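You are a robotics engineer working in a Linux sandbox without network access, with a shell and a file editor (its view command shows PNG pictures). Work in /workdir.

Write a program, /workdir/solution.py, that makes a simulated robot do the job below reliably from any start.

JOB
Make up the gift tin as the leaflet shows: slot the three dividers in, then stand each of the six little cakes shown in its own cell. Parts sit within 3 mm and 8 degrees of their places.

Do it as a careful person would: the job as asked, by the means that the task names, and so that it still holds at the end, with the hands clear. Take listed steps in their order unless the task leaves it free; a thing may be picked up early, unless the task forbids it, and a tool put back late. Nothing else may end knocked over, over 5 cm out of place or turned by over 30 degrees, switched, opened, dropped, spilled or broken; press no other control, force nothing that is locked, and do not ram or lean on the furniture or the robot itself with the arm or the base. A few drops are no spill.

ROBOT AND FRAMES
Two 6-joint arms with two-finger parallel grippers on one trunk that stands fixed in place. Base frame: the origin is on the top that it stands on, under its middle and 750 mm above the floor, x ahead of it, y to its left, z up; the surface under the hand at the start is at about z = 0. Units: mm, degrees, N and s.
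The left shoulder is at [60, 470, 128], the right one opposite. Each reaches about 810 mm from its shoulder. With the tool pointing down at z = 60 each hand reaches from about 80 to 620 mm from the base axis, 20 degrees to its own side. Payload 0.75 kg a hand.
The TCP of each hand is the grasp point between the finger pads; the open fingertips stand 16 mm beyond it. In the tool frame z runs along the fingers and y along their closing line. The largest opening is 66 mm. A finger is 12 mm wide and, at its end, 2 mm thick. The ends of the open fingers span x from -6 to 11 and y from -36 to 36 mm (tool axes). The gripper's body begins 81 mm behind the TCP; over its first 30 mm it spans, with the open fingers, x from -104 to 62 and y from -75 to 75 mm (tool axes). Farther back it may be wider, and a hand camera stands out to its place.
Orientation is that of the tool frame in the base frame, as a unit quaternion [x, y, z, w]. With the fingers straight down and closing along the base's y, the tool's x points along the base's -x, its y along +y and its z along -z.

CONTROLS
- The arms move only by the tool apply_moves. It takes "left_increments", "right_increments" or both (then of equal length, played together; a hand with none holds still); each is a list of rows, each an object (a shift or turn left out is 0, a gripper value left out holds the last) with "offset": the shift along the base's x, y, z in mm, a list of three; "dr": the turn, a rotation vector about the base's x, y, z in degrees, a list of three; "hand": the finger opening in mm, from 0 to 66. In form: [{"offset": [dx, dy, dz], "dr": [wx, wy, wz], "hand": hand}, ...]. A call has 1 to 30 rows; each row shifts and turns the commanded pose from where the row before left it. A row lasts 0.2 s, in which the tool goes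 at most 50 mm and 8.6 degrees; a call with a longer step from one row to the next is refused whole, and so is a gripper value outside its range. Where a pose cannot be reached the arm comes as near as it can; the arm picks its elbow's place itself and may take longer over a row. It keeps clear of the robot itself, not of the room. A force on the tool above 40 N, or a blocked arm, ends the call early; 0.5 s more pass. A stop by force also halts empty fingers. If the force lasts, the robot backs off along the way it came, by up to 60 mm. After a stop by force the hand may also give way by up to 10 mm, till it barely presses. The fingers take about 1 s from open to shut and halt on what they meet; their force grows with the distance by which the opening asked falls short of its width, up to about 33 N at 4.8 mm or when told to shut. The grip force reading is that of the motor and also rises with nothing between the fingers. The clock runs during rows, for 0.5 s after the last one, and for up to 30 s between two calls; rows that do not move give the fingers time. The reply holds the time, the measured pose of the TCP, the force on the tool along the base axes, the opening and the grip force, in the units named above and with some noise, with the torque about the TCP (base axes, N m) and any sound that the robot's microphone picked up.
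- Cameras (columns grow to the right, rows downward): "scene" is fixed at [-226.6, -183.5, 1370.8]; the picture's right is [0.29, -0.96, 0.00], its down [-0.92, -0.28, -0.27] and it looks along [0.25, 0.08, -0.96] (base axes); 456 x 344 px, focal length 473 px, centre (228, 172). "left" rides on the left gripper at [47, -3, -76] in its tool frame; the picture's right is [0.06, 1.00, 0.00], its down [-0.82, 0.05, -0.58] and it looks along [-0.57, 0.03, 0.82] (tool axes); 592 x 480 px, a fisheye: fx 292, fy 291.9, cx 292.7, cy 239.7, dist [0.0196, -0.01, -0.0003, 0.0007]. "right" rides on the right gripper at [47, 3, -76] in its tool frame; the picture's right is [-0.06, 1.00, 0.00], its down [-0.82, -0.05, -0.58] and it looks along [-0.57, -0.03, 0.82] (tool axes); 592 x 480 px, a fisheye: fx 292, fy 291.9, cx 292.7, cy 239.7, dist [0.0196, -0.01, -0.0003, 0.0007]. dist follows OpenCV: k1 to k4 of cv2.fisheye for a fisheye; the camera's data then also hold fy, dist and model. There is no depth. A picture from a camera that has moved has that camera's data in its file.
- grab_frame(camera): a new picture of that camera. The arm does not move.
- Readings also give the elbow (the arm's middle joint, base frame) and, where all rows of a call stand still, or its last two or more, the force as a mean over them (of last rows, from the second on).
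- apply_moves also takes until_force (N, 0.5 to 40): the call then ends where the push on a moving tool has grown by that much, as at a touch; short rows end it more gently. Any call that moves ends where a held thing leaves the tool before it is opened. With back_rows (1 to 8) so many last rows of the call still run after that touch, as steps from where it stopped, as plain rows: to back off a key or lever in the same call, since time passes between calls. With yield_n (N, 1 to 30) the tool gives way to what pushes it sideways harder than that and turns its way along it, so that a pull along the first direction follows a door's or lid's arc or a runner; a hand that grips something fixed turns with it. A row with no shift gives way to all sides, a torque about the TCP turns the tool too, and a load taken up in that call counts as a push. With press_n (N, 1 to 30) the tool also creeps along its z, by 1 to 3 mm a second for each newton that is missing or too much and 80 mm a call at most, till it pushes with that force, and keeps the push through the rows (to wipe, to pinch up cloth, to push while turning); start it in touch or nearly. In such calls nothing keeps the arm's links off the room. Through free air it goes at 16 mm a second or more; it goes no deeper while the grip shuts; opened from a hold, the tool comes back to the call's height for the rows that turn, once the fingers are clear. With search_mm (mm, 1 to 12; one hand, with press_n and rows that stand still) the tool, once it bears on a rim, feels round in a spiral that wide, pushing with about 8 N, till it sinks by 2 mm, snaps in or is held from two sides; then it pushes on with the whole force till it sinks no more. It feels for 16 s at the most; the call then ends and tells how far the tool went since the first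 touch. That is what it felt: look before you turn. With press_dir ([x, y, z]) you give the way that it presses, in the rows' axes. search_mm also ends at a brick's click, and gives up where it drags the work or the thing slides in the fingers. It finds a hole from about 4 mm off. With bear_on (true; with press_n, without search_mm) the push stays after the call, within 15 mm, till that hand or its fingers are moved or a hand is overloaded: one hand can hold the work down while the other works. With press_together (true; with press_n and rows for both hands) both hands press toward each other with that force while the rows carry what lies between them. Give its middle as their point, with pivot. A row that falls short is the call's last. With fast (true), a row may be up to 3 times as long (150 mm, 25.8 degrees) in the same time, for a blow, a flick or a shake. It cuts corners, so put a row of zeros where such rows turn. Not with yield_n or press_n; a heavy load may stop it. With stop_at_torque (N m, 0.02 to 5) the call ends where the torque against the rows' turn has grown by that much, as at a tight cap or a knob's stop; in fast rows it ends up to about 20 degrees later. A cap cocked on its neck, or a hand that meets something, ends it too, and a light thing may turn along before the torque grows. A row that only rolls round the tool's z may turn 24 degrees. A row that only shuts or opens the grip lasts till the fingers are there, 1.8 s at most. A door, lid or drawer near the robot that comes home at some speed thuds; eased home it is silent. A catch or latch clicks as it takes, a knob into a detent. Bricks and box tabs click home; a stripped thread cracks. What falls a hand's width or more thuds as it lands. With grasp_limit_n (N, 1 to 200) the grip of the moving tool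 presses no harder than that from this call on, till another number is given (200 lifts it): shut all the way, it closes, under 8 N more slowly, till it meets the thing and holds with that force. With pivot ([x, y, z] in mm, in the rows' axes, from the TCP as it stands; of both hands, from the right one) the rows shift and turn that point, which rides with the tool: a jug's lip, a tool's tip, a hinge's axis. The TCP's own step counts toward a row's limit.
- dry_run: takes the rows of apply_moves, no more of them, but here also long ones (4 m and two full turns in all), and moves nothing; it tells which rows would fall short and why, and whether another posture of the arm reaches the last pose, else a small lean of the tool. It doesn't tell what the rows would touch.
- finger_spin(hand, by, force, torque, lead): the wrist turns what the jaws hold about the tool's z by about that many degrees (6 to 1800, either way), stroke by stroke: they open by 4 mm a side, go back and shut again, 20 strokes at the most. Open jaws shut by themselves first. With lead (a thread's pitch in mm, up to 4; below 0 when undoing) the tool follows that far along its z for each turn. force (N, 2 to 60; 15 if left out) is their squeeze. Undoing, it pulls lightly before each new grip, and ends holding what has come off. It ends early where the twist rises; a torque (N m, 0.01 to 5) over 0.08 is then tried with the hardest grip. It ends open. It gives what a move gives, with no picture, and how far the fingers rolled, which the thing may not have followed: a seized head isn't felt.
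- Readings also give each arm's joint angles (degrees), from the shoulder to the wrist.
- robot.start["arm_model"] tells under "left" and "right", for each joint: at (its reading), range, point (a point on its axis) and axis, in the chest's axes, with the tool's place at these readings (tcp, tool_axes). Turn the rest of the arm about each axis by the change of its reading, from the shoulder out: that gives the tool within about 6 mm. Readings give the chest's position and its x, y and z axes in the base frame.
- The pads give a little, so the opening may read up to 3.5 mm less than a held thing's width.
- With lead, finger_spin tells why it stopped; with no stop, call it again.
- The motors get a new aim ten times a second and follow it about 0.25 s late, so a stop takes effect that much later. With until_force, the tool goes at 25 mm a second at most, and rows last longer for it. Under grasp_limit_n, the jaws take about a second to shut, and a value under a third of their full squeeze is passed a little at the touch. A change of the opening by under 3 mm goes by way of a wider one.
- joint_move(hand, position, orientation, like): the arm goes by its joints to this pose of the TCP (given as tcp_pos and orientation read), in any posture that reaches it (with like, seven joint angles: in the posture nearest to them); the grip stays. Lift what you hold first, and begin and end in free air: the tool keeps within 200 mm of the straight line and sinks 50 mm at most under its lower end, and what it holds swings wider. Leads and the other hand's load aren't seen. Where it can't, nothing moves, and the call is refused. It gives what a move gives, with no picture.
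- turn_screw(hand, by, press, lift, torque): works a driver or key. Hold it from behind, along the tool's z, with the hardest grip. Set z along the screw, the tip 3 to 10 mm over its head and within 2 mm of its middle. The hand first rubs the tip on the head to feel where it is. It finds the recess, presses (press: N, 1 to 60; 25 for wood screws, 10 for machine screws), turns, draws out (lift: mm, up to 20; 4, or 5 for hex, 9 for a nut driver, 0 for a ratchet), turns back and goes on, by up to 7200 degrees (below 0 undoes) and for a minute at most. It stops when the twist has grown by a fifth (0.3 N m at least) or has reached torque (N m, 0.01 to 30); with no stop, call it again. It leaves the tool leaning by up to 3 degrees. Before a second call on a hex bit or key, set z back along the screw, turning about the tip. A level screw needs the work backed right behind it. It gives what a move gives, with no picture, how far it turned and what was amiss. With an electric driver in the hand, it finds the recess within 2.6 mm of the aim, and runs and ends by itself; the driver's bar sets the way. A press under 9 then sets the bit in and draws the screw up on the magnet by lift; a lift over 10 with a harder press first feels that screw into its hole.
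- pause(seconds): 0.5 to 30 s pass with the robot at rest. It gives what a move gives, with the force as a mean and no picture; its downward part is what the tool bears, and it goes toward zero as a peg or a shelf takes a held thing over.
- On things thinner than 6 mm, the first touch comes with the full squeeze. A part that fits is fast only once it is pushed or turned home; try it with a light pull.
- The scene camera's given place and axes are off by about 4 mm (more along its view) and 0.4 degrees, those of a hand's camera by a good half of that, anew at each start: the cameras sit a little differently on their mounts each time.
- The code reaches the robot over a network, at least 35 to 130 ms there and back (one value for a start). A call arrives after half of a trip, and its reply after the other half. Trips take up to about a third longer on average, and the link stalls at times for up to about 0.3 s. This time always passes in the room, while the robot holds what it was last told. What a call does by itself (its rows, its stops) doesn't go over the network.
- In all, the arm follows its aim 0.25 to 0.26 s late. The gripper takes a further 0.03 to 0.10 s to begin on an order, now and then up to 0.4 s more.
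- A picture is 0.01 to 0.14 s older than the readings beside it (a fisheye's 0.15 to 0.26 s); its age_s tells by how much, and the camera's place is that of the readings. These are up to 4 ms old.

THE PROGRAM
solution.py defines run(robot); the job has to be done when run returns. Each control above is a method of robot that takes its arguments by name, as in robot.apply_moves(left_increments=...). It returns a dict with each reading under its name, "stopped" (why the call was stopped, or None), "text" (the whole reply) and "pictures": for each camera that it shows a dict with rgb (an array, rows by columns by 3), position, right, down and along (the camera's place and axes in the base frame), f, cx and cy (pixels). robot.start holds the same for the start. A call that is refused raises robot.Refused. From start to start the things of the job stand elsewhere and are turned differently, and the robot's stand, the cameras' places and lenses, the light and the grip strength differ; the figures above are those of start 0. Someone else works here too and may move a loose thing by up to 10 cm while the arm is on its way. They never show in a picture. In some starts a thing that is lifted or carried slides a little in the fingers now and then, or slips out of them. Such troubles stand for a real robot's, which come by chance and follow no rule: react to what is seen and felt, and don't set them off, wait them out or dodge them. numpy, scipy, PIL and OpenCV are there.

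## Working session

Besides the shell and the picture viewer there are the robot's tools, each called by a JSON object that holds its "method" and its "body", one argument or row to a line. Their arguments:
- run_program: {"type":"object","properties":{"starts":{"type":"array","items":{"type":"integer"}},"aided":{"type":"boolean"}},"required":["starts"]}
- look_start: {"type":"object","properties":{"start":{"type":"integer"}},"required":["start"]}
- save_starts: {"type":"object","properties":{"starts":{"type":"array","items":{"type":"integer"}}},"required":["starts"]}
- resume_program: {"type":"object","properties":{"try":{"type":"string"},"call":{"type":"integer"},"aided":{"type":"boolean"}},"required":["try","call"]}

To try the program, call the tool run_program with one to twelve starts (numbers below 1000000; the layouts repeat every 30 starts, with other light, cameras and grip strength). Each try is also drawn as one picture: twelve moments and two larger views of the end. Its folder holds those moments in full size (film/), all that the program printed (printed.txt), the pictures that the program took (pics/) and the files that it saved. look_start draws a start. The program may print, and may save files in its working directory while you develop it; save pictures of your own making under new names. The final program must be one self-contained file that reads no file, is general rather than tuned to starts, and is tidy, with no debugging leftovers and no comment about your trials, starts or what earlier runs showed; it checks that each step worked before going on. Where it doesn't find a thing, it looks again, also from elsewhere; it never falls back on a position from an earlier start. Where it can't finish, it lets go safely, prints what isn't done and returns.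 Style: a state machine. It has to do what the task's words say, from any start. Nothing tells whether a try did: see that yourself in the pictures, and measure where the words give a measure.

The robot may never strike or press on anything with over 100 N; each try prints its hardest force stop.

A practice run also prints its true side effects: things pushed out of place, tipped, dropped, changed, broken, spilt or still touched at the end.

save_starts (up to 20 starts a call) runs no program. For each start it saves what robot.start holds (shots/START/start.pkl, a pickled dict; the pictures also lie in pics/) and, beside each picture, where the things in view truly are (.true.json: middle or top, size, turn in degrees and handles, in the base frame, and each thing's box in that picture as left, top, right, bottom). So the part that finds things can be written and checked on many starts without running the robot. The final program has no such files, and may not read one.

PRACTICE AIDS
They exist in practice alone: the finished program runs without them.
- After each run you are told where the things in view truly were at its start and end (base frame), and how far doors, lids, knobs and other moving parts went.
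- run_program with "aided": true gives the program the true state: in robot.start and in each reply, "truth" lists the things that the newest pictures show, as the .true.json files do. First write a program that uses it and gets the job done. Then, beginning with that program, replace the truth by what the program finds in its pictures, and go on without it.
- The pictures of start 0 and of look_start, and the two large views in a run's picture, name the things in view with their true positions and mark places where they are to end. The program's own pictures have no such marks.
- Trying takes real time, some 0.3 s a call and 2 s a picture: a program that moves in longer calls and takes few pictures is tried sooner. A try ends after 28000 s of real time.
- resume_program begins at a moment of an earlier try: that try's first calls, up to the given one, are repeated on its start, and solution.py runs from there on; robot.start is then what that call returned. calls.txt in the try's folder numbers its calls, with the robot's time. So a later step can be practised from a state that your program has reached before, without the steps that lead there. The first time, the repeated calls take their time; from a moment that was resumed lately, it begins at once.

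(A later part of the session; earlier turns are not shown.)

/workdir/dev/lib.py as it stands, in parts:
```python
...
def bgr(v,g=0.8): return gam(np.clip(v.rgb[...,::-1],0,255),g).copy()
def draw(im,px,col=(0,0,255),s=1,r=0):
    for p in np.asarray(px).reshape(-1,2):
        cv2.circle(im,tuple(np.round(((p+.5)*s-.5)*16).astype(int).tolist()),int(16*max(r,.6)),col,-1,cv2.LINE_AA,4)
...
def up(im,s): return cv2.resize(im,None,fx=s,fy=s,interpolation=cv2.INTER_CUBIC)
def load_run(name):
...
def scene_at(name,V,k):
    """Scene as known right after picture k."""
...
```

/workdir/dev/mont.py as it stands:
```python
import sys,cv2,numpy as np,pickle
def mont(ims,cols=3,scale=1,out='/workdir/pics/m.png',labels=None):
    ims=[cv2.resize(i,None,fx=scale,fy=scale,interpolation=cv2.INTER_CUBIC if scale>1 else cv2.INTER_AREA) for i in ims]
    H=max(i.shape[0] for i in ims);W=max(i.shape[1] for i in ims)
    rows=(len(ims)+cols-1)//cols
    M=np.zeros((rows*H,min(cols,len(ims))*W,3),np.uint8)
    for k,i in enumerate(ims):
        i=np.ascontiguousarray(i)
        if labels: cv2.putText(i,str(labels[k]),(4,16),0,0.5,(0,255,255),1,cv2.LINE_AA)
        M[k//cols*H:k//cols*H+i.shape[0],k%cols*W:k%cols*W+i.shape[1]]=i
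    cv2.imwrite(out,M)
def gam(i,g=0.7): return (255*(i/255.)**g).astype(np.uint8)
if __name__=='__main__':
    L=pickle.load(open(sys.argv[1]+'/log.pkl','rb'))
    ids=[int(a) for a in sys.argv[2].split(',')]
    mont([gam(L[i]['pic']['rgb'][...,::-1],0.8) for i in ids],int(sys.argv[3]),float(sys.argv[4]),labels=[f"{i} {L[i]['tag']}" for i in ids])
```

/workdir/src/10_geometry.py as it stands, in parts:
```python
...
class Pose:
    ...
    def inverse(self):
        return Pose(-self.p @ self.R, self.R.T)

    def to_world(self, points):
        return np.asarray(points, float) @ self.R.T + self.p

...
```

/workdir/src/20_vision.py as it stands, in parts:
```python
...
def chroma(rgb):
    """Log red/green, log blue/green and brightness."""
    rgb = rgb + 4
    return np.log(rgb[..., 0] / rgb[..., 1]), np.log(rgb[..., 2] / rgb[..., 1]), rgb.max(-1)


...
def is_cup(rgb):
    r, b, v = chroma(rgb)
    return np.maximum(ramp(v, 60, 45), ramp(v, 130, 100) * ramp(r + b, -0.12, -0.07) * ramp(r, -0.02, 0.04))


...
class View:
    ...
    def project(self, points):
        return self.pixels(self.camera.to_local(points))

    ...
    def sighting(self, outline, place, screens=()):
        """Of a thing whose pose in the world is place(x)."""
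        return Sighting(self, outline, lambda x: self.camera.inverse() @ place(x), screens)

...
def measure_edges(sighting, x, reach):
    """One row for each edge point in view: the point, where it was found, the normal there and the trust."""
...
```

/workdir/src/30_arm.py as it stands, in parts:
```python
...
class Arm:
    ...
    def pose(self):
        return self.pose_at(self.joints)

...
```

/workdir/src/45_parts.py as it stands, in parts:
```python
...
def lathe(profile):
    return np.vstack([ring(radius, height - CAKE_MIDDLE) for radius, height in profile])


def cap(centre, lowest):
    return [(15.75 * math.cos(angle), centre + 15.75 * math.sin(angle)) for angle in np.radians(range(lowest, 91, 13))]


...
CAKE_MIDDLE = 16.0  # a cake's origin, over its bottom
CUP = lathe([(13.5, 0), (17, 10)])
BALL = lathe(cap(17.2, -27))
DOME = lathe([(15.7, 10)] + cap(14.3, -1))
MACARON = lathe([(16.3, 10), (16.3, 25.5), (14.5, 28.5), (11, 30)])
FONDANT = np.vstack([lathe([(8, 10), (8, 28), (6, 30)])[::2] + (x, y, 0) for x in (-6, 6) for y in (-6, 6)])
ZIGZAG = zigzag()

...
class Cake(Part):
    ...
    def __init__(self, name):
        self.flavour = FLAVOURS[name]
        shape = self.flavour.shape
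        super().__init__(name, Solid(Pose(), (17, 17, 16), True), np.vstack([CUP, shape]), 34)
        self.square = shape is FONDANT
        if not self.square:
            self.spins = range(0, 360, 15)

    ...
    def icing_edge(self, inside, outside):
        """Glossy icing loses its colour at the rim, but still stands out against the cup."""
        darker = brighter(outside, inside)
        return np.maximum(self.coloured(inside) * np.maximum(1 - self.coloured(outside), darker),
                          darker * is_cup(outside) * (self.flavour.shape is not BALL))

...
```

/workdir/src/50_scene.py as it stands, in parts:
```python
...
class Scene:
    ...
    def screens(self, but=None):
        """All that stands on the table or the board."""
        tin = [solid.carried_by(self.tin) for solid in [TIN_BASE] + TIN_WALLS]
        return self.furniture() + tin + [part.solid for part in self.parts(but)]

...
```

```bash
cd /workdir && cat dev/lib.py dev/t_h.py dev/t_z.py dev/report.py dev/t_cell.py; ls; ls runs* | tail -30
```

```text
import glob,pickle,sys,json,time
sys.path.insert(0,'/workdir/dev')
from mont import mont,gam
for _f in sorted(glob.glob('/workdir/src/[1-9]*.py'))+['/workdir/src/dev_head.py']:
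    exec(compile(open(_f).read(),_f,'exec'))
def shot(n): return pickle.load(open(f'/workdir/shots/{n}/start.pkl','rb'))
def shot_truth(n):
    T={}
    for f in glob.glob(f'/workdir/shots/{n}/pics/*.true.json'):
        d=json.load(open(f))
        for t in (d if isinstance(d,list) else d['things']):
            if 'size' in t: T[t['name']+(str(round(t['centre'][1])) if 'short' in t['name'] else '')]=t
    return T
def bgr(v,g=0.8): return gam(np.clip(v.rgb[...,::-1],0,255),g).copy()
def draw(im,px,col=(0,0,255),s=1,r=0):
    for p in np.asarray(px).reshape(-1,2):
        cv2.circle(im,tuple(np.round(((p+.5)*s-.5)*16).astype(int).tolist()),int(16*max(r,.6)),col,-1,cv2.LINE_AA,4)
def poly(im,px,col=(0,0,255),s=1,closed=True):
    cv2.polylines(im,[np.round(((np.asarray(px).reshape(-1,2)+.5)*s-.5)*16).astype(np.int32)],closed,col,1,cv2.LINE_AA,4)
def up(im,s): return cv2.resize(im,None,fx=s,fy=s,interpolation=cv2.INTER_CUBIC)
def load_run(name):
    run=glob.glob('/workdir/runs/'+name)[0]
    calls,views=pickle.load(open(run+'/calls.pkl','rb'))
    files=[f for f in sorted(glob.glob(run+'/pics/*.png'),key=lambda f:int(f.split('/')[-1].split('_')[0])) if not f.split('/')[-1].startswith('000')]
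    grabs=[(i,c) for i,c in enumerate(calls) if c[0]=='grab_frame']
    V={}
    for k,((i,c),f) in enumerate(zip(grabs,files),1):
        cam=c[1]['camera']
        assert f.endswith(cam+'.png'),(f,cam)
        if k in views: V[k]=(f,c,i,cam,views[k])
    class L(dict):
        def __missing__(s,k):
            f,c,i,cam,(p,R,us,gain)=V[k]
            pic=dict(c[2]['pictures'][cam]);pic['rgb']=cv2.imread(f)[...,::-1];pic['index']=None
            v=View(pic,gain);v.gain=gain;v.rgb=(pic['rgb']*gain).astype(np.float32);v.smooth=cv2.GaussianBlur(v.rgb,(0,0),.8);v.camera=Pose(p,R);v.index=k;v.side=cam;v.call=i;v.truth=c[2].get('truth')
            v.usable=np.unpackbits(us)[:v.usable.size].reshape(v.usable.shape)
            s[k]=v;return v
    return calls,L()
class _FakeRobot:
    def __init__(s): s.start=shot(0)
def scene_at(name,V,k):
    """Scene as known right after picture k."""
    sn=pickle.load(open(glob.glob('/workdir/runs/'+name)[0]+'/snaps.pkl','rb'))[k]
    P=lambda p:p and Pose(*p)
    sc=Scene(_FakeRobot())
    sc.board,sc.tin,sc.leaflet,sc.stand=[P(sn[a]) for a in('board','tin','leaflet','stand')]
    for part,(p,pl) in zip(sc.dividers+sc.cakes,sn['parts']): part.pose,part.placed=P(p),pl
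    V[k].screens=[Solid(P(p),h,r) for p,h,r in sn['screens']]
    sc.tool,sc.grip,sc.opening,sc.held=P(sn['tool']),P(sn['grip']),sn['opening'],sn['held']
    sc.by={p.name:p for p in sc.dividers+sc.cakes}
    return sc
def tagged(name,tag):
    import re
    for l in open(glob.glob('/workdir/runs/'+name)[0]+'/trace.txt'):
        m=re.match(r'\[\d+ p(\d+)\] +(?:%s) (\w+ \w+)'%tag,l)
        if m: yield int(m[1]),m[2]
def cake_crop(v,pose,shape=None,mm=28,px=160,g=.8):
    c=v.project(pose.p).astype(int);d=math.dist(v.camera.p,pose.p);h=int(mm*292/d);s=px/h
    im=up(cv2.copyMakeBorder(bgr(v,g),200,200,200,200,cv2.BORDER_CONSTANT)[c[1]-h+200:c[1]+h+200,c[0]-h+200:c[0]+h+200],s)
    for P in ((shape,CUP) if shape is not None else ()):
        poly(im,cv2.convexHull((v.project(pose.to_world(P))-c+h).astype(np.float32)),s=s)
    return im
def truth_upto(calls,i):
    T={}
    for c in calls[:i+1]:
        if isinstance(c[2],dict):
            for t in c[2].get('truth') or []:
                if 'size' in t: T[t['name']]=t
    return T
def replay(name):
    """Re-run all looks of a run with the present code; yields (scene, arms, views, calls, call index)."""
    run=glob.glob('/workdir/runs/'+name)[0]
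    calls,_=pickle.load(open(run+'/calls.pkl','rb'));S=pickle.load(open(run+'/snaps.pkl','rb'))
    files=[f for f in sorted(glob.glob(run+'/pics/*.png'),key=lambda f:int(f.split('/')[-1].split('_')[0])) if not f.split('/')[-1].startswith('000')]
    grabs=[i for i,c in enumerate(calls) if c[0]=='grab_frame']
    class R:
        start=calls[0][2];k=0
        def grab_frame(s,camera):
            r=calls[grabs[s.k]][2];pic=dict(r['pictures'][camera]);pic['rgb']=cv2.imread(files[s.k])[...,::-1];s.k+=1;pic['index']=s.k
            return dict(pictures={camera:pic})
    rob=R();sc=Scene(rob);P=lambda p:p and Pose(*p);sc.by={p.name:p for p in sc.dividers+sc.cakes}
    side=lambda k:calls[grabs[k-1]][1]['camera']
    while rob.k<len(grabs):
        k=rob.k+1;i=grabs[k-1]
        last=[c for c in calls[:i] if c[0]!='grab_frame' and isinstance(c[2],dict)][-1]
        sc.arms[0].readings.update(last[2])
        if side(k)=='scene':
            v=sc.overview()
            if not sc.board: sc.find_board(v);sc.find_tin(v)
            continue
        arm=sc.arms[side(k)=='right']
        if k not in S:
            if k<=2: arm.find_mount(arm.photograph());continue
            rob.k+=1;continue
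        arms=[arm]+[sc.other(arm)]*(k<len(grabs) and grabs[k]==i+1 and side(k+1)==sc.other(arm).side)
        sn=S[k];sc.leaflet,sc.stand=P(sn['leaflet']),P(sn['stand'])
        for part,(p,pl) in zip(sc.dividers+sc.cakes,sn['parts']): part.pose,part.placed=P(p),pl
        views=sc.look(*arms)
        if arm.gain is None: arm.gain=views[0].gain
        sc.grip=P(sn['grip']);sc.old_tin=P(sn['tin'])
        _DEV['views'].clear()
        yield sc,arms,views,calls,i
exec(open('/workdir/dev/lib.py').read())
from collections import defaultdict
for r in sys.argv[1:]:
    calls,V=load_run(r);S=pickle.load(open(f'/workdir/runs/{r}/snaps.pkl','rb'));G=defaultdict(list)
    for k in sorted(S)[:140]:
        sc=scene_at(r,V,k);v=V[k];T=truth_upto(calls,v.call)
        for c in sc.cakes:
            if not c.pose or c.pose.tilt>1 or c.name==sc.held or math.dist(c.pose.p,v.camera.p)>230: continue
            if v.sees(c.pose.to_world(c.flavour.shape),sc.screens(c)).mean()<.85: continue
            t=[T[n] for n in T if n.startswith(c.name)][0]
            z=min((16,24,28),key=lambda z:abs(z-c.pose.p[2]));start=Pose((*c.pose.p[:2],z),c.pose.R)
            q,p=c.fit_outline([v],start,sc.screens(c),.01,(8,5,3))
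            if q>2: G[c.name,tuple(t['centre']),z].append((*(sc.tin if z==28 else Pose()).to_local(p.p)[:2],*((p.p-v.camera.p)[:2]/(v.camera.p[2]-z))))
        del V[k]
    for key,a in G.items():
        a=np.array(a);d=a-a.mean(0)
        if len(a)>=4 and (d[:,2:]**2).sum()>.3:
            h=(d[:,:2]*d[:,2:]).sum()/(d[:,2:]**2).sum()
            print(r[-7:],key[0][:6],key[2],len(a),'height err %.1f'%h,'resid %.2f'%(d[:,:2]-h*d[:,2:]).std())
exec(open('/workdir/dev/lib.py').read())
import re
from collections import defaultdict
D=defaultdict(list);E=defaultdict(list)
for r in sys.argv[1:]:
    calls,V=load_run(r);last=None
    for l in open(f'/workdir/runs/{r}/trace.txt'):
        m=re.match(r'\[\d+ p(\d+)\] +(STANDS|MISFIT) (\w+ \w+)',l)
        if not m or 'divider' in l: continue
        k=int(m[1]);sc=scene_at(r,V,k);v=V[k];c=sc.by[m[3]]
        T=truth_upto(calls,v.call);tin=T['gift tin'];t=[T[n] for n in T if n.startswith(c.name)][0]
        true=Pose((*tin['centre'][:2],0),turn(Z*(tin['yaw']+90))).to_local(t['centre']);true[2]=28
        if m[2]=='STANDS':
            start=sc.tool@sc.grip.inverse();start.p[2]=28
            q,pose=c.track_held([v],start,sc.screens(c),.3)
            away=unit((pose.p-v.camera.p)*(1,1,0));A=np.array([away,np.cross(Z,away)])
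            last=sc.tin.to_local(pose.p),A,true
            D[c.name].append(A@(last[0]-true))
        elif last:
            q,pose=c.find([v],c.pose,sc.screens(c),sc.solids(c));top=sc.tin.to_local(pose.p)
            print(r[-7:],k,c.name[:5],'held-top',_fmt(last[1]@(last[0]-top)),'held-true',_fmt(last[1]@(last[0]-last[2])),'top-true',_fmt(top-true),'moved',_fmt(true-last[2]));last=None
for k,a in D.items(): print(k,len(a),np.mean(a,0),np.std(a,0))
"""Summary of runs: troubles and end errors from the traces' TRUE lines (aided runs)."""
import sys,glob,re,pickle,math,numpy as np
def truth_upto(calls):
    T={}
    for c in calls:
        if isinstance(c[2],dict):
            for t in c[2].get('truth') or []:
                if 'size' in t: T[t['name']]=t
    return T
names=['pink fondant cake','chocolate truffle','green macaron','lemon fondant cake','raspberry dome','coconut ball']
cells=[(x,y) for x in(29.5,-29.5) for y in(59,0,-59)]
for pat in sys.argv[1:]:
  for run in sorted(glob.glob('/workdir/runs/'+pat+'*'),key=lambda r:(r.split('_start')[0],int(r.split('start')[-1]))):
    tr=open(run+'/trace.txt').read()
    out=run.split('/')[-1]+' picks %d'%tr.count('STATE PICK')+' '+tr.strip().split('\n')[-1]
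    try:
        calls,_=pickle.load(open(run+'/calls.pkl','rb'));T=truth_upto(calls);T0=truth_upto(calls[:12])
        tin=T['gift tin'];a=math.radians(tin['yaw']+90);R=np.array([[math.cos(a),-math.sin(a)],[math.sin(a),math.cos(a)]])
        out+=' tin %+d %+d %+d°'%(*(np.subtract(tin['centre'],T0['gift tin']['centre'])[:2]),tin['yaw']+90)+' err '+' '.join('%.1f'%math.dist(T[n]['centre'][:2],tin['centre'][:2]+R@c)+('/t%d'%T[n]['tilt'] if T[n]['tilt'] else '') for n,c in zip(names,cells))
    except Exception as e: pass
    print(out)
    for l in tr.split('\n'):
        if 'TROUBLE' in l or 'Error' in l: print('    ',l[:150])
exec(open('/workdir/dev/lib.py').read())
ims=[];lab=[]
for r in sys.argv[2:]:
    tags={k:(tag,name) for tag in sys.argv[1].split(',') for k,name in tagged(r,tag) if 'divider' not in name}
    for sc,arms,views,calls,i in replay(r):
        v=views[0];k=v.index
        if k not in tags: continue
        tag,name=tags[k];c=sc.by[name]
        T=truth_upto(calls,i);tin=T['gift tin'];t=[T[n] for n in T if n.startswith(name)][0]
        true=Pose((*tin['centre'][:2],0),turn(Z*(tin['yaw']+90))).to_local(t['centre'])
        start=c.pose
        if np.abs(true[1])>90 or abs(true[0])>60 or true[2]>45: continue
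        if tag in('HELD','STANDS'):
            start=arms[0].pose@sc.grip.inverse()
            if tag=='STANDS': start.p[2]=28
            q,pose=c.track_held([v],start,sc.screens(c),2 if tag=='HELD' else .3)
        else:
            q,pose=c.find([v],start,sc.screens(c),sc.solids(c))
        yaw=lambda p:'yaw %.0f'%wrap(heading(p.R[:,0])-heading(sc.tin.R[:,0])-t['yaw']+tin['yaw'],180) if c.square else ''
        print(r[-2:],k,tag,name[:5],'true',_fmt(true),'prior',_fmt(sc.tin.to_local(start.p)-true),'fit q %.2f'%q,_fmt(sc.tin.to_local(pose.p)-true),'tilt %.0f'%pose.tilt,yaw(pose))
        ims.append(cake_crop(v,pose,c.flavour.shape,px=90));lab.append(f'{r[-2:]} {k}')
mont(ims,10,labels=lab)
dev
pics
runs
shots
solution.py
src
start0
tab.py
tab.txt
010_start14
010_start22
010_start3
010_start4
011_start2
012_start1
012_start2
012_start5
012_start6
013_start1
013_start2
013_start5
013_start6
014_start1
014_start12
014_start13
014_start2
015_start12
016_start0
016_start2
016_start4
016_start7
017_start2
018_start2
019_start2
020_start0
020_start12
020_start2
021_start12
021_start4
```

```bash
cd /workdir && python - <<'E'
import re
s=open('src/45_parts.py').read()
s=s.replace('''def cap(centre, lowest):
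    return [(15.75 * math.cos(angle), centre + 15.75 * math.sin(angle)) for angle in np.radians(range(lowest, 91, 13))]
''','''def cap(radius, centre, lowest):
    return [(radius * math.cos(angle), centre + radius * math.sin(angle)) for angle in np.radians(range(lowest, 91, 13))]
''')
s=s.replace('''CUP = lathe([(13.5, 0), (17, 10)])
BALL = lathe(cap(17.2, -27))
DOME = lathe([(15.7, 10)] + cap(14.3, -1))
MACARON = lathe([(16.3, 10), (16.3, 25.5), (14.5, 28.5), (11, 30)])
FONDANT = np.vstack([lathe([(8, 10), (8, 28), (6, 30)])[::2] + (x, y, 0) for x in (-6, 6) for y in (-6, 6)])
''','''CUP = lathe([(13.5, 0), (17, 11.5)])
BALL = lathe(cap(16, 19, -27))
DOME = lathe([(15.7, 11.5)] + cap(15.75, 16.3, -1))
MACARON = lathe([(16.3, 11.5), (16.3, 27), (14.5, 30), (11, 31.5)])
FONDANT = np.vstack([lathe([(8, 11.5), (8, 29), (6, 31)])[::2] + (x, y, 0) for x in (-6, 6) for y in (-6, 6)])
''')
open('src/45_parts.py','w').write(s)
E
time python dev/t_h.py 016_start7 016_start4 016_start2 & time python dev/t_z.py 016_start7 016_start4; wait
```

```text
_start7 54 pink  held-top [0.2 -0.2] held-true [0.3 -0.4] top-true [-0.1 0.2 0.0] moved [0.0 0.0 0.0]
_start7 62 choco held-top [-0.3 0.1] held-true [-0.5 -0.1] top-true [-0.2 0.0 -0.1] moved [0.0 0.0 0.0]
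_start7 74 green held-top [0.5 0.0] held-true [-0.4 0.2] top-true [-0.5 0.8 0.1] moved [0.0 0.0 0.0]
_start7 81 green held-top [4.3 -0.3] held-true [4.5 0.5] top-true [-0.8 -0.4 0.0] moved [0.0 0.0 0.0]
_start7 90 lemon held-top [0.3 0.1] held-true [0.1 0.1] top-true [-0.2 0.0 -0.0] moved [0.0 0.0 0.0]
_start7 95 lemon held-top [0.9 -0.1] held-true [1.2 0.1] top-true [0.3 0.2 -0.0] moved [0.0 0.0 0.0]
_start7 103 raspb held-top [0.9 -1.1] held-true [0.4 0.6] top-true [-0.6 -0.6 -0.0] moved [-1.0 0.0 0.0]
_start7 108 raspb held-top [0.7 -0.8] held-true [0.3 0.7] top-true [-0.5 -0.5 -0.0] moved [-1.0 0.0 0.0]
_start7 113 raspb held-top [0.7 -1.1] held-true [0.0 -0.4] top-true [-0.7 -0.6 -0.0] moved [0.0 0.0 0.0]
_start7 120 raspb held-top [0.5 -0.7] held-true [0.1 0.5] top-true [-1.2 -0.4 -0.0] moved [0.0 0.0 0.0]
_start7 132 cocon held-top [0.3 0.0] held-true [0.4 -0.5] top-true [-0.3 -0.4 -0.0] moved [0.0 0.0 0.0]
_start7 137 cocon held-top [0.3 0.1] held-true [0.2 -0.3] top-true [-1.4 0.8 -0.0] moved [1.0 -1.0 0.0]
_start4 65 pink  held-top [0.8 0.0] held-true [0.1 -0.1] top-true [-0.7 -0.2 0.0] moved [0.0 0.0 0.0]
_start4 70 pink  held-top [0.7 -0.3] held-true [-0.1 -0.1] top-true [-0.8 0.2 0.0] moved [0.0 0.0 0.0]
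_start4 78 choco held-top [-0.5 0.1] held-true [-0.0 0.3] top-true [0.5 -0.1 -0.1] moved [0.0 0.0 0.0]
_start4 85 green held-top [0.6 0.1] held-true [0.1 -0.1] top-true [-0.5 0.2 0.1] moved [0.0 0.0 0.0]
_start4 96 lemon held-top [0.9 -0.3] held-true [0.7 0.3] top-true [-0.2 -0.4 -0.0] moved [0.0 1.0 0.0]
pink fondant 4 [ 0.08 -0.16] [0.17 0.14]
chocolate truffle 4 [-0.53  0.11] [0.33 0.17]
green macaron 4 [2.14 0.13] [2.3  0.23]
lemon fondant 5 [0.39 0.3 ] [0.47 0.18]
raspberry dome 5 [0.32 0.42] [0.27 0.41]
coconut ball 3 [ 0.03 -0.45] [0.36 0.12]
_start7 aprico 24 14 height err 0.0 resid 0.22
_start7 purple 24 14 height err 0.4 resid 0.31
_start7 coconu 24 13 height err 0.7 resid 0.38
_start7 pink f 28 10 height err -0.3 resid 0.21
_start7 chocol 28 13 height err 0.4 resid 0.21
_start7 lemon  16 9 height err 0.3 resid 0.33
_start7 raspbe 24 5 height err -0.1 resid 0.57
_start7 pink f 28 12 height err 0.2 resid 0.20
_start7 lemon  28 19 height err -0.9 resid 0.27
_start7 green  28 9 height err 1.5 resid 0.08
_start4 aprico 24 10 height err 0.3 resid 0.22
_start4 purple 24 9 height err -0.1 resid 0.20
_start4 lemon  24 6 height err -0.2 resid 0.28
_start4 coconu 24 7 height err 0.7 resid 0.22
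_start4 chocol 24 4 height err 0.1 resid 0.17
_start4 green  24 4 height err 0.2 resid 0.17
_start4 pink f 28 8 height err -0.8 resid 0.23
_start2 raspbe 24 4 height err 0.9 resid 0.19
_start2 purple 24 17 height err 0.5 resid 0.35
_start2 pink f 16 6 height err -1.7 resid 0.50
_start2 pink f 16 5 height err -1.2 resid 0.41
real	0m8.348s
user	0m7.882s
sys	0m0.424s

real	0m28.289s
user	0m27.171s
sys	0m0.968s
```

```bash
cd /workdir && cat dev/t_edge.py; python dev/t_edge.py 016_start7:74,79,80,81,95,103; grep -n "p7[6-9]\]\|p8[01]\]" runs/016_start7/trace.txt | cut -c1-200
```

```text
exec(open('/workdir/dev/lib.py').read())
ims=[];lab=[]
for a in sys.argv[1:]:
    r,ks=a.split(':');calls,V=load_run(r)
    for k in map(int,ks.split(',')):
        sc=scene_at(r,V,k);v=V[k];c=sc.by[sc.held]
        start=sc.tool@sc.grip.inverse();start.p[2]=28
        T=truth_upto(calls,v.call);tin=T['gift tin'];t=[T[n] for n in T if n.startswith(c.name)][0]
        true=Pose((*tin['centre'][:2],0),turn(Z*(tin['yaw']+90))).to_local(t['centre']);true[2]=28
        q,pose=c.track_held([v],start,sc.screens(c),.3)
        s=3.2;o=np.array([222,120]);im=up(bgr(v,.55)[o[1]:o[1]+150,o[0]:o[0]+145],s)
        e=measure_edges(v.sighting(c.outline,lambda x:pose,sc.screens(c)),0,5)
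        draw(im,v.project(pose.to_world(e[:,:3]))-o,(255,255,0),s,1);draw(im,e[e[:,7]>.3,3:5]-o,(0,255,0),s,1.5)
        print(k,q,sc.tin.to_local(pose.p)-true)
        ims.append(im);lab.append(f'{r[-2:]} {k}')
mont(ims,4,labels=lab)
557:[280 p76] look r [-0.1 -0.3 -0.0 0.7 0.4 0.5 0.1 -0.0 0.0] [41 90] [54 119]
558:[280 p76]   outline [-1.3 1.3 0.0 -0.0 -0.4 -0.9] [45] [124]
559:[280 p76]  track green macaron <369.1 -95.3 27.9 y0.0 t0.0> [0.2 -0.9 -0.0 0.0 0.0 0.0] 1.36
560:[283 p76] GRIP 32.80 3.90 [-0.5 -0.2 -0.2 -0.1 0.2 0.3]
561:[283 p76] STATE CARRY green macaron
562:[285 p76] STATE SET_DOWN green macaron
563:[286 p77]    TRUE long divider [341 -44 25] 90 3
564:[286 p77]    TRUE short divider [341 -74 25] 0 0
565:[286 p77]    TRUE green macaron [375 -107 69] -173 0
566:[286 p77] look r [0.2 -0.0 0.0 -0.2 -0.0 0.4 0.1 -0.0 -0.0] [43 77] [50 108]
567:[286 p77] HELD green macaron 32.80
568:[286 p77]   outline [1.9 -2.0 -1.0 0.0 1.4 2.2] [63] [76]
569:[286 p77]  track green macaron <375.8 -102.8 69.0 y0.3 t0.3> [1.9 -2.0 -1.0 -0.0 -0.0 0.0] 2.76
570:[291 p78]    TRUE green macaron [373 -105 35] -173 0
571:[291 p78] look r [0.0 -0.1 0.0 0.2 0.3 0.2 0.0 -0.0 -0.0] [35 55] [45 88]
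572:[291 p78] HELD green macaron 32.80
573:[291 p78]   outline [-0.7 0.0 -0.2 -0.0 -1.5 0.7] [37] [78]
574:[291 p78]  track green macaron <373.9 -100.9 34.5 y0.1 t0.1> [-0.7 0.0 -0.2 0.0 -0.0 -0.0] 1.58
575:[291 p78] ALIGN 0.57 [-0.2 -0.1 0.5 -0.1 -0.0 0.0]
576:[294 p79]    TRUE green macaron [373 -104 27] -173 0
577:[294 p79] look r [-0.0 0.0 -0.0 0.3 -0.1 0.1 0.0 -0.0 0.0] [31 49] [43 86]
578:[294 p79] STANDS green macaron 32.80
579:[294 p79]   outline [1.5 -0.9 -0.0 -0.0 0.6 0.8] [26] [76]
580:[294 p79]  track green macaron <375.7 -100.9 28.0 y-0.0 t0.1> [1.5 -0.9 1.1 0.0 0.0 -0.0] 1.14
581:[294 p79] SEATED [1.6 -0.1 -0.0 0.1 -0.0 -0.1] 1.62
582:[297 p80]    TRUE green macaron [372 -103 27] -173 0
583:[297 p80] look r [-0.0 0.0 -0.0 0.2 -0.0 0.0 0.0 -0.0 -0.0] [34 48] [42 87]
584:[297 p80] STANDS green macaron 32.80
585:[297 p80]   outline [0.2 -0.1 0.0 -0.0 1.0 0.9] [26] [76]
586:[297 p80]  track green macaron <374.2 -100.1 28.0 y0.1 t0.1> [0.2 -0.1 0.2 0.0 0.0 -0.0] 1.14
587:[297 p80] SEATED [0.2 0.7 0.0 0.1 -0.1 0.1] 0.69
588:[297 p80] STATE RELEASE green macaron
589:[300 p80] STATE FIND green macaron
590:[300 p80]  aim right [374.0 -100.8 28.0] 2.33 <333.7 -101.3 122.5 y-0.0 t170.0> True
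591:[302 p81] look r [-0.1 -0.2 -0.0 0.2 0.4 -0.1 0.1 0.0 -0.0] [20 184] [30 272]
592:[302 p81]   outline [0.0 -0.0 -0.0 0.0 -1.3 -0.7] [96] [96]
593:[302 p81]   cake green macaron 1 1.040/0
594:[302 p81]  locate green macaron <374.0 -100.8 28.0 y0.1 t0.0> -> <374.7 -101.4 28.1 y0.0 t0.0> 1.49
595:[302 p81]   outline [-1.0 0.5 0.0 -1.0 -4.8 -0.8] [103] [132]
596:[302 p81]   cake lemon fondant 1 0.987/0
597:[302 p81]  locate lemon fondant <88.1 -110.4 16.4 y-82.3 t0.0> -> <87.9 -110.5 15.9 y-82.3 t0.0> 1.41
598:[302 p81]   outline [0.1 -0.0 -0.0 -0.0 0.8 -2.0] [92] [96]
599:[302 p81]   cake coconut ball 1 1.007/0
600:[302 p81]  locate coconut ball <343.2 -323.3 23.9 y-0.0 t0.0> -> <342.1 -323.6 24.0 y-0.0 t0.0> 1.44
601:[302 p81]   outline [0.3 -0.2 0.0 0.0 -0.6 -0.0] [103] [114]
602:[302 p81]   cake apricot dome 1 0.967/0 0.870/5 0.827/69 0.898/66 0.887/65 0.606/83
603:[302 p81]  locate apricot dome <415.3 -188.7 23.9 y-0.0 t0.0> -> <415.3 -189.4 23.9 y0.0 t0.0> 1.38
604:[302 p81] STATE CHECK_FIT green macaron
605:[302 p81] MISFIT green macaron 0.88 <0.8 -0.4 0.1 y-0.0 t0.0>
606:[302 p81] STATE NEXT_PART green macaron
607:[302 p81] STATE FIND lemon fondant
608:[302 p81]  aim right [87.9 -110.5 15.9] 2.31 <114.6 -111.0 102.6 y-0.0 t175.0> TrueTraceback (most recent call last):
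  File "/workdir/dev/t_edge.py", line 6, in <module>
    sc=scene_at(r,V,k);v=V[k];c=sc.by[sc.held]
                                ~~~~~^^^^^^^^^
KeyError: None
```

View /workdir/pics/m.png

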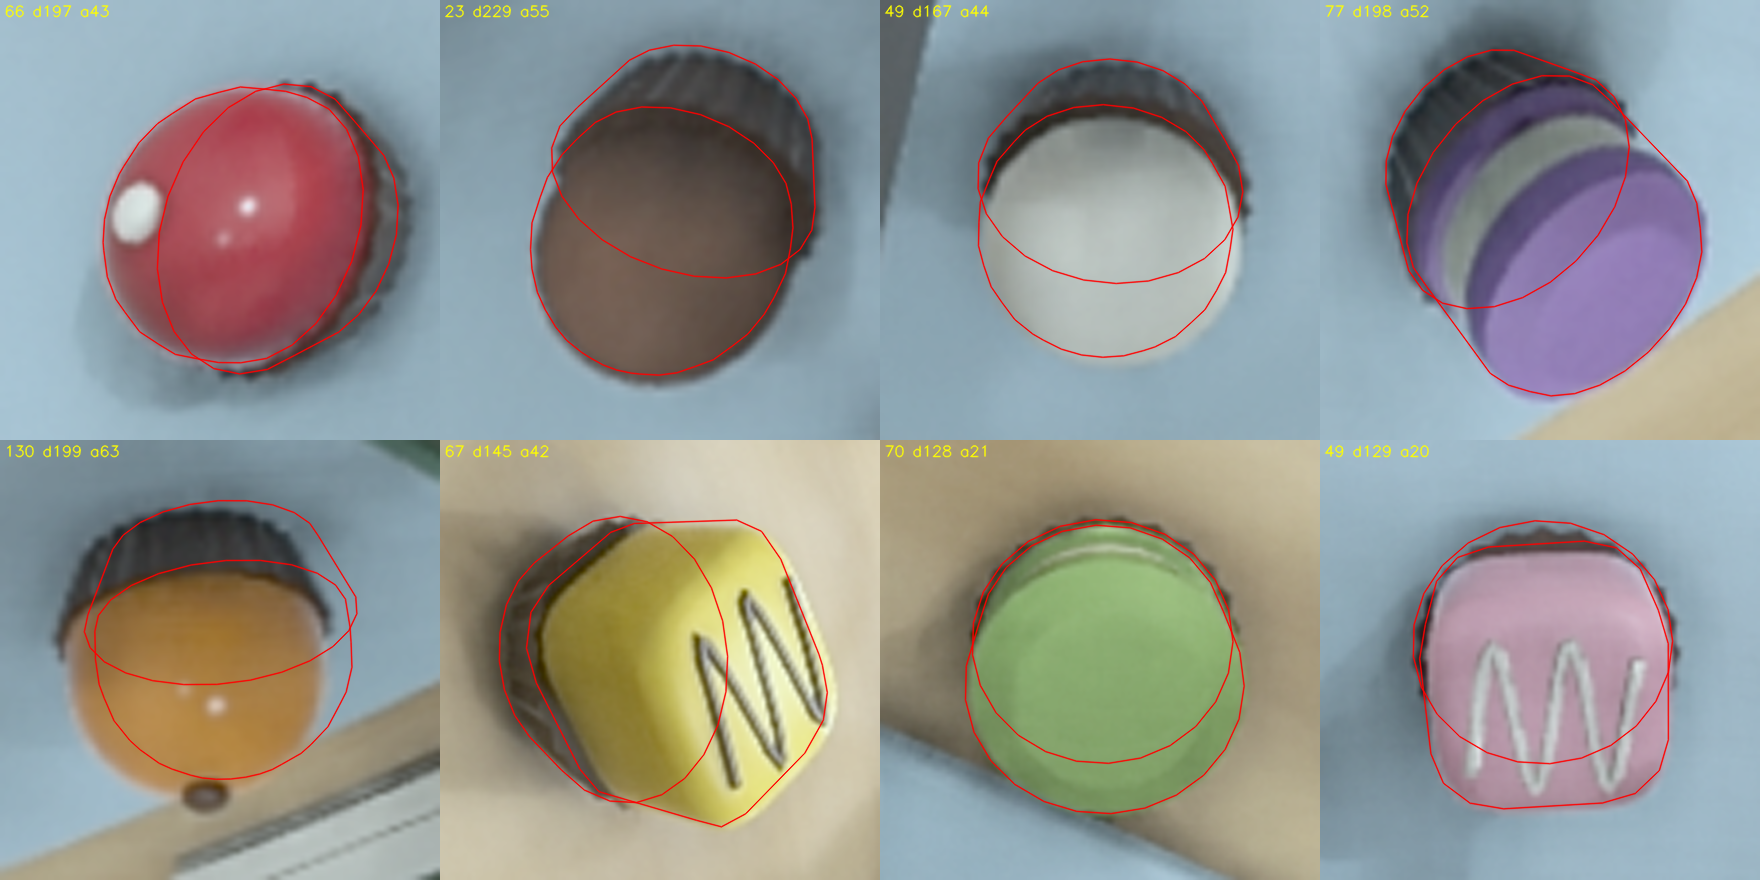

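```bash
cd /workdir && python dev/t_edge.py 016_start7:73,78,79,80,94,102,61,131
```

```text
73 2.962962962962963 [-0.16  0.43 -0.07]
78 0.41198501872659177 [-1.35  2.88  0.  ]
79 1.7592592592592593 [-3.08  3.03 -0.02]
80 1.7592592592592593 [-3.57  2.85 -0.01]
94 3.1981981981981984 [ 1.17  0.16 -0.02]
102 3.0985915492957745 [-0.58  0.38 -0.01]
61 1.4761904761904763 [-0.43  0.29 -0.03]
131 3.2882882882882885 [-0.05 -0.64 -0.08]
```

View /workdir/pics/m.png

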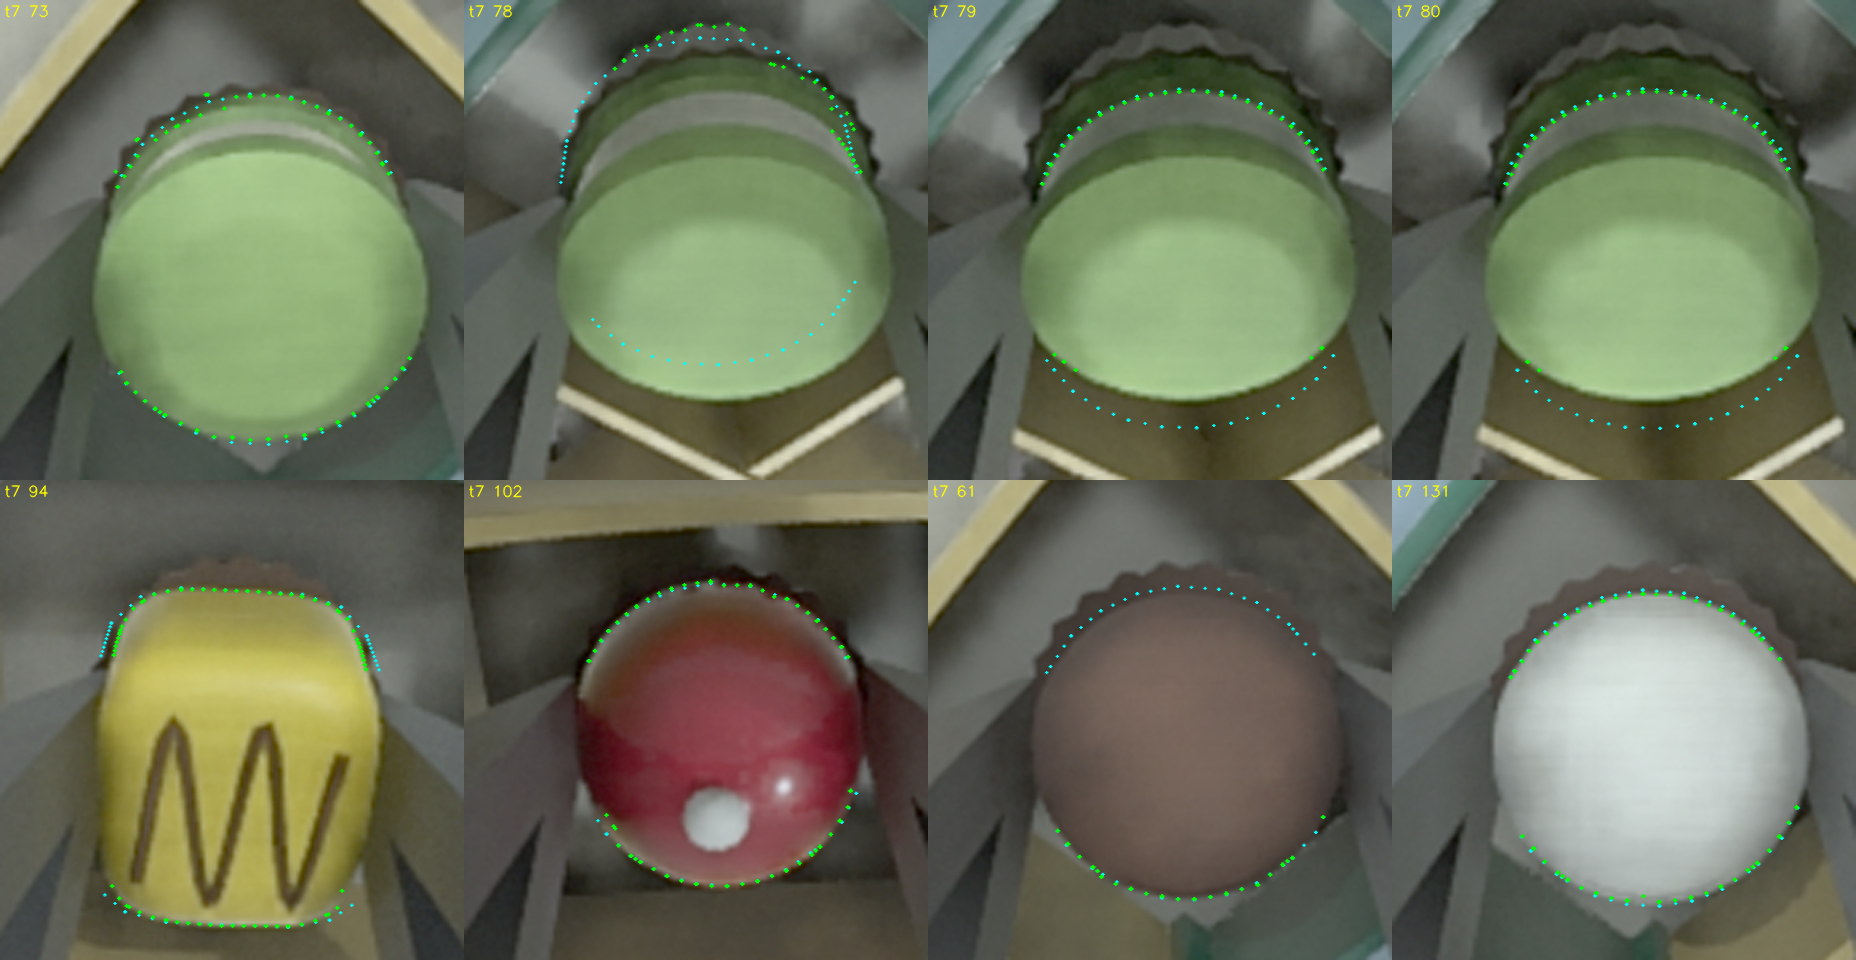

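```bash
cd /workdir && python - <<'E'
s=open('src/45_parts.py').read()
s=s.replace('''        self.square = shape is FONDANT
''','''        self.square = shape is FONDANT
        self.glossy = self.square or shape is DOME
''')
s=s.replace("darker * is_cup(outside) * (self.flavour.shape is not BALL))","darker * is_cup(outside) * self.glossy)")
s=s.replace("BALL = lathe(cap(16, 19, -27))","BALL = lathe(cap(16, 19.2, -27))")
s=s.replace("(8, 29), (6, 31)","(8, 28.5), (6, 30.7)")
open('src/45_parts.py','w').write(s)
E
python dev/t_edge.py 016_start7:73,79,80,94,102,61,131; grep -n "p13[89]\]" runs/016_start7/trace.txt | cut -c1-200 | head -40
```

```text
73 3.0092592592592595 [-0.15  0.43 -0.07]
79 1.1255411255411256 [ 0.38 -0.35 -0.06]
80 1.168831168831169 [-0.05 -0.59 -0.02]
94 3.1140350877192984 [ 1.37  0.17 -0.01]
102 3.0985915492957745 [-0.58  0.38 -0.01]
61 1.4761904761904763 [-0.53  0.4  -0.03]
131 3.2882882882882885 [-0.13 -0.56 -0.09]
1039:[532 p138] look r [0.0 -0.0 -0.0 -0.2 -0.2 -0.2 -0.1 0.0 -0.1] [91 219] [104 306]
1040:[532 p138]   divider [-0.5 -0.9 -0.0 0.0 0.0 -0.6] [7] [61]
1041:[532 p138]  locate long divider <345.5 -42.2 24.0 y89.6 t0.5> -> <346.4 -42.7 24.0 y89.1 t0.5> 0.26
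1042:[532 p138] FINAL long divider None
1043:[532 p138] FINAL short divider 0.94
1044:[532 p138] FINAL short divider 1.71
1045:[532 p138]   outline [-0.0 -1.6 -0.0 -0.1 -2.3 -0.4] [130] [132]
1046:[532 p138]   cake pink fondant 1 1.042/0
1047:[532 p138]  locate pink fondant <374.5 17.4 28.0 y-0.2 t0.0> -> <374.1 17.9 28.0 y0.1 t0.0> 1.49
1048:[532 p138] FINAL pink fondant 0.58
1049:[532 p138]   outline [0.1 -0.2 0.0 0.0 1.2 5.1] [81] [102]
1050:[532 p138]   cake chocolate truffle 1 1.039/0
1051:[532 p138]  locate chocolate truffle <374.5 -40.6 28.0 y-0.0 t0.0> -> <374.6 -40.6 28.0 y0.0 t0.0> 1.48
1052:[532 p138] FINAL chocolate truffle 1.12
1053:[532 p138]   outline [0.0 -0.0 -0.0 0.0 -1.8 -2.9] [113] [126]
1054:[532 p138]   cake green macaron 1 1.042/0
1055:[532 p138]  locate green macaron <375.2 -101.1 28.1 y0.1 t0.0> -> <375.5 -101.7 28.0 y0.0 t0.0> 1.49
1056:[532 p138] FINAL green macaron 1.45
1057:[532 p138]   outline [0.8 -2.2 -0.0 0.4 -0.8 -0.5] [128] [132]
1058:[532 p138]   cake lemon fondant 1 0.998/0
1059:[532 p138]  locate lemon fondant <313.9 16.4 28.0 y-0.5 t0.0> -> <313.5 16.6 27.9 y0.7 t0.0> 1.43
1060:[532 p138] FINAL lemon fondant 1.85
1061:[532 p138]   outline [0.5 -0.3 -0.0 0.0 -3.4 0.1] [80] [110]
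1062:[532 p138]   cake raspberry dome 1 1.049/0
1063:[532 p138]  locate raspberry dome <314.7 -43.3 28.0 y0.0 t0.0> -> <314.0 -42.7 28.0 y0.0 t0.0> 1.50
1064:[532 p138] FINAL raspberry dome 1.58
1065:[532 p138]   outline [2.8 0.6 -0.0 0.0 0.4 0.7] [81] [104]
1066:[532 p138]   cake coconut ball 1 0.957/0 0.896/8 0.885/82 0.867/46 0.882/64 0.893/54
1067:[532 p138]  locate coconut ball <314.5 -100.0 28.0 y-0.0 t0.0> -> <313.9 -100.5 28.0 y0.0 t0.0> 1.37
1068:[532 p138] FINAL coconut ball 1.53
1069:[532 p138] STATE NEXT_PART coconut ball
1070:[532 p138] STATE FIND long divider
1071:[532 p138]  aim right [343.1 -42.3 0.0] 5.89 <372.9 -151.7 244.4 y105.0 t155.0> True
1072:[534 p139] look r [0.2 -0.1 0.0 0.1 -0.1 0.6 -0.0 -0.0 -0.1] [92 182] [115 312]
1073:[534 p139]   outline [-0.7 0.7 0.0 -0.0 1.3 1.0] [109] [110]
1074:[534 p139]   cake apricot dome 1 0.911/0 0.878/9 0.821/66 0.844/73 0.849/71 0.826/70
1075:[534 p139]  locate apricot dome <416.3 -188.4 23.9 y-0.0 t0.0> -> <414.9 -187.1 23.9 y-0.0 t0.0> 1.30
1076:[534 p139]  aim right [363.1 -42.3 20.0] 4.18 <392.9 -151.7 264.4 y105.0 t155.0> True
```

```bash
cd /workdir && cat > dev/a.py <<'E'
exec(open('/workdir/dev/lib.py').read())
r='016_start7';calls,V=load_run(r);k=138
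sc=scene_at(r,V,k);v=V[k];d=sc.dividers[0]
c=v.project(sc.tin.p+Z*25).astype(int);s=5;o=c-(140,100)
im=up(bgr(v,.7)[o[1]:o[1]+200,o[0]:o[0]+280],s)
for d in sc.dividers:
    e=measure_edges(v.sighting(d.outline,lambda x:d.pose,sc.screens(d)),0,4)
    draw(im,v.project(d.pose.to_world(e[:,:3]))-o,(255,255,0),s,1);draw(im,e[e[:,7]>.3,3:5]-o,(0,0,255),s,1.5)
    print(d.pose.inverse().to_world(v.camera.p))
p=v.project(sc.tin.to_world((0,60,38))).astype(int)
print(v.rgb[p[1]-6:p[1]+7,p[0]].round(), np.array(chroma(v.smooth[p[1]-6:p[1]+7,p[0]])).T)
cv2.imwrite('pics/m.png',im)
E
python dev/a.py
```

```text
[ -7.59   2.71 264.86]
[ -0.9   20.32 264.3 ]
[  0.2   38.02 263.9 ]
[[136. 133. 100.]
 [143. 139. 103.]
 [146. 141. 103.]
 [149. 145. 103.]
 [154. 149. 105.]
 [157. 152. 106.]
 [161. 156. 110.]
 [164. 159. 114.]
 [164. 159. 114.]
 [160. 154. 110.]
 [151. 146. 103.]
 [139. 133.  94.]
 [120. 114.  77.]] [[  0.02  -0.28 136.3 ]
 [  0.02  -0.29 140.78]
 [  0.03  -0.31 143.89]
 [  0.03  -0.32 147.35]
 [  0.03  -0.32 151.57]
 [  0.03  -0.33 154.78]
 [  0.03  -0.33 156.3 ]
 [  0.03  -0.33 155.36]
 [  0.03  -0.34 151.79]
 [  0.04  -0.34 146.7 ]
 [  0.04  -0.35 140.47]
 [  0.04  -0.35 131.53]
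 [  0.05  -0.37 119.06]]
```

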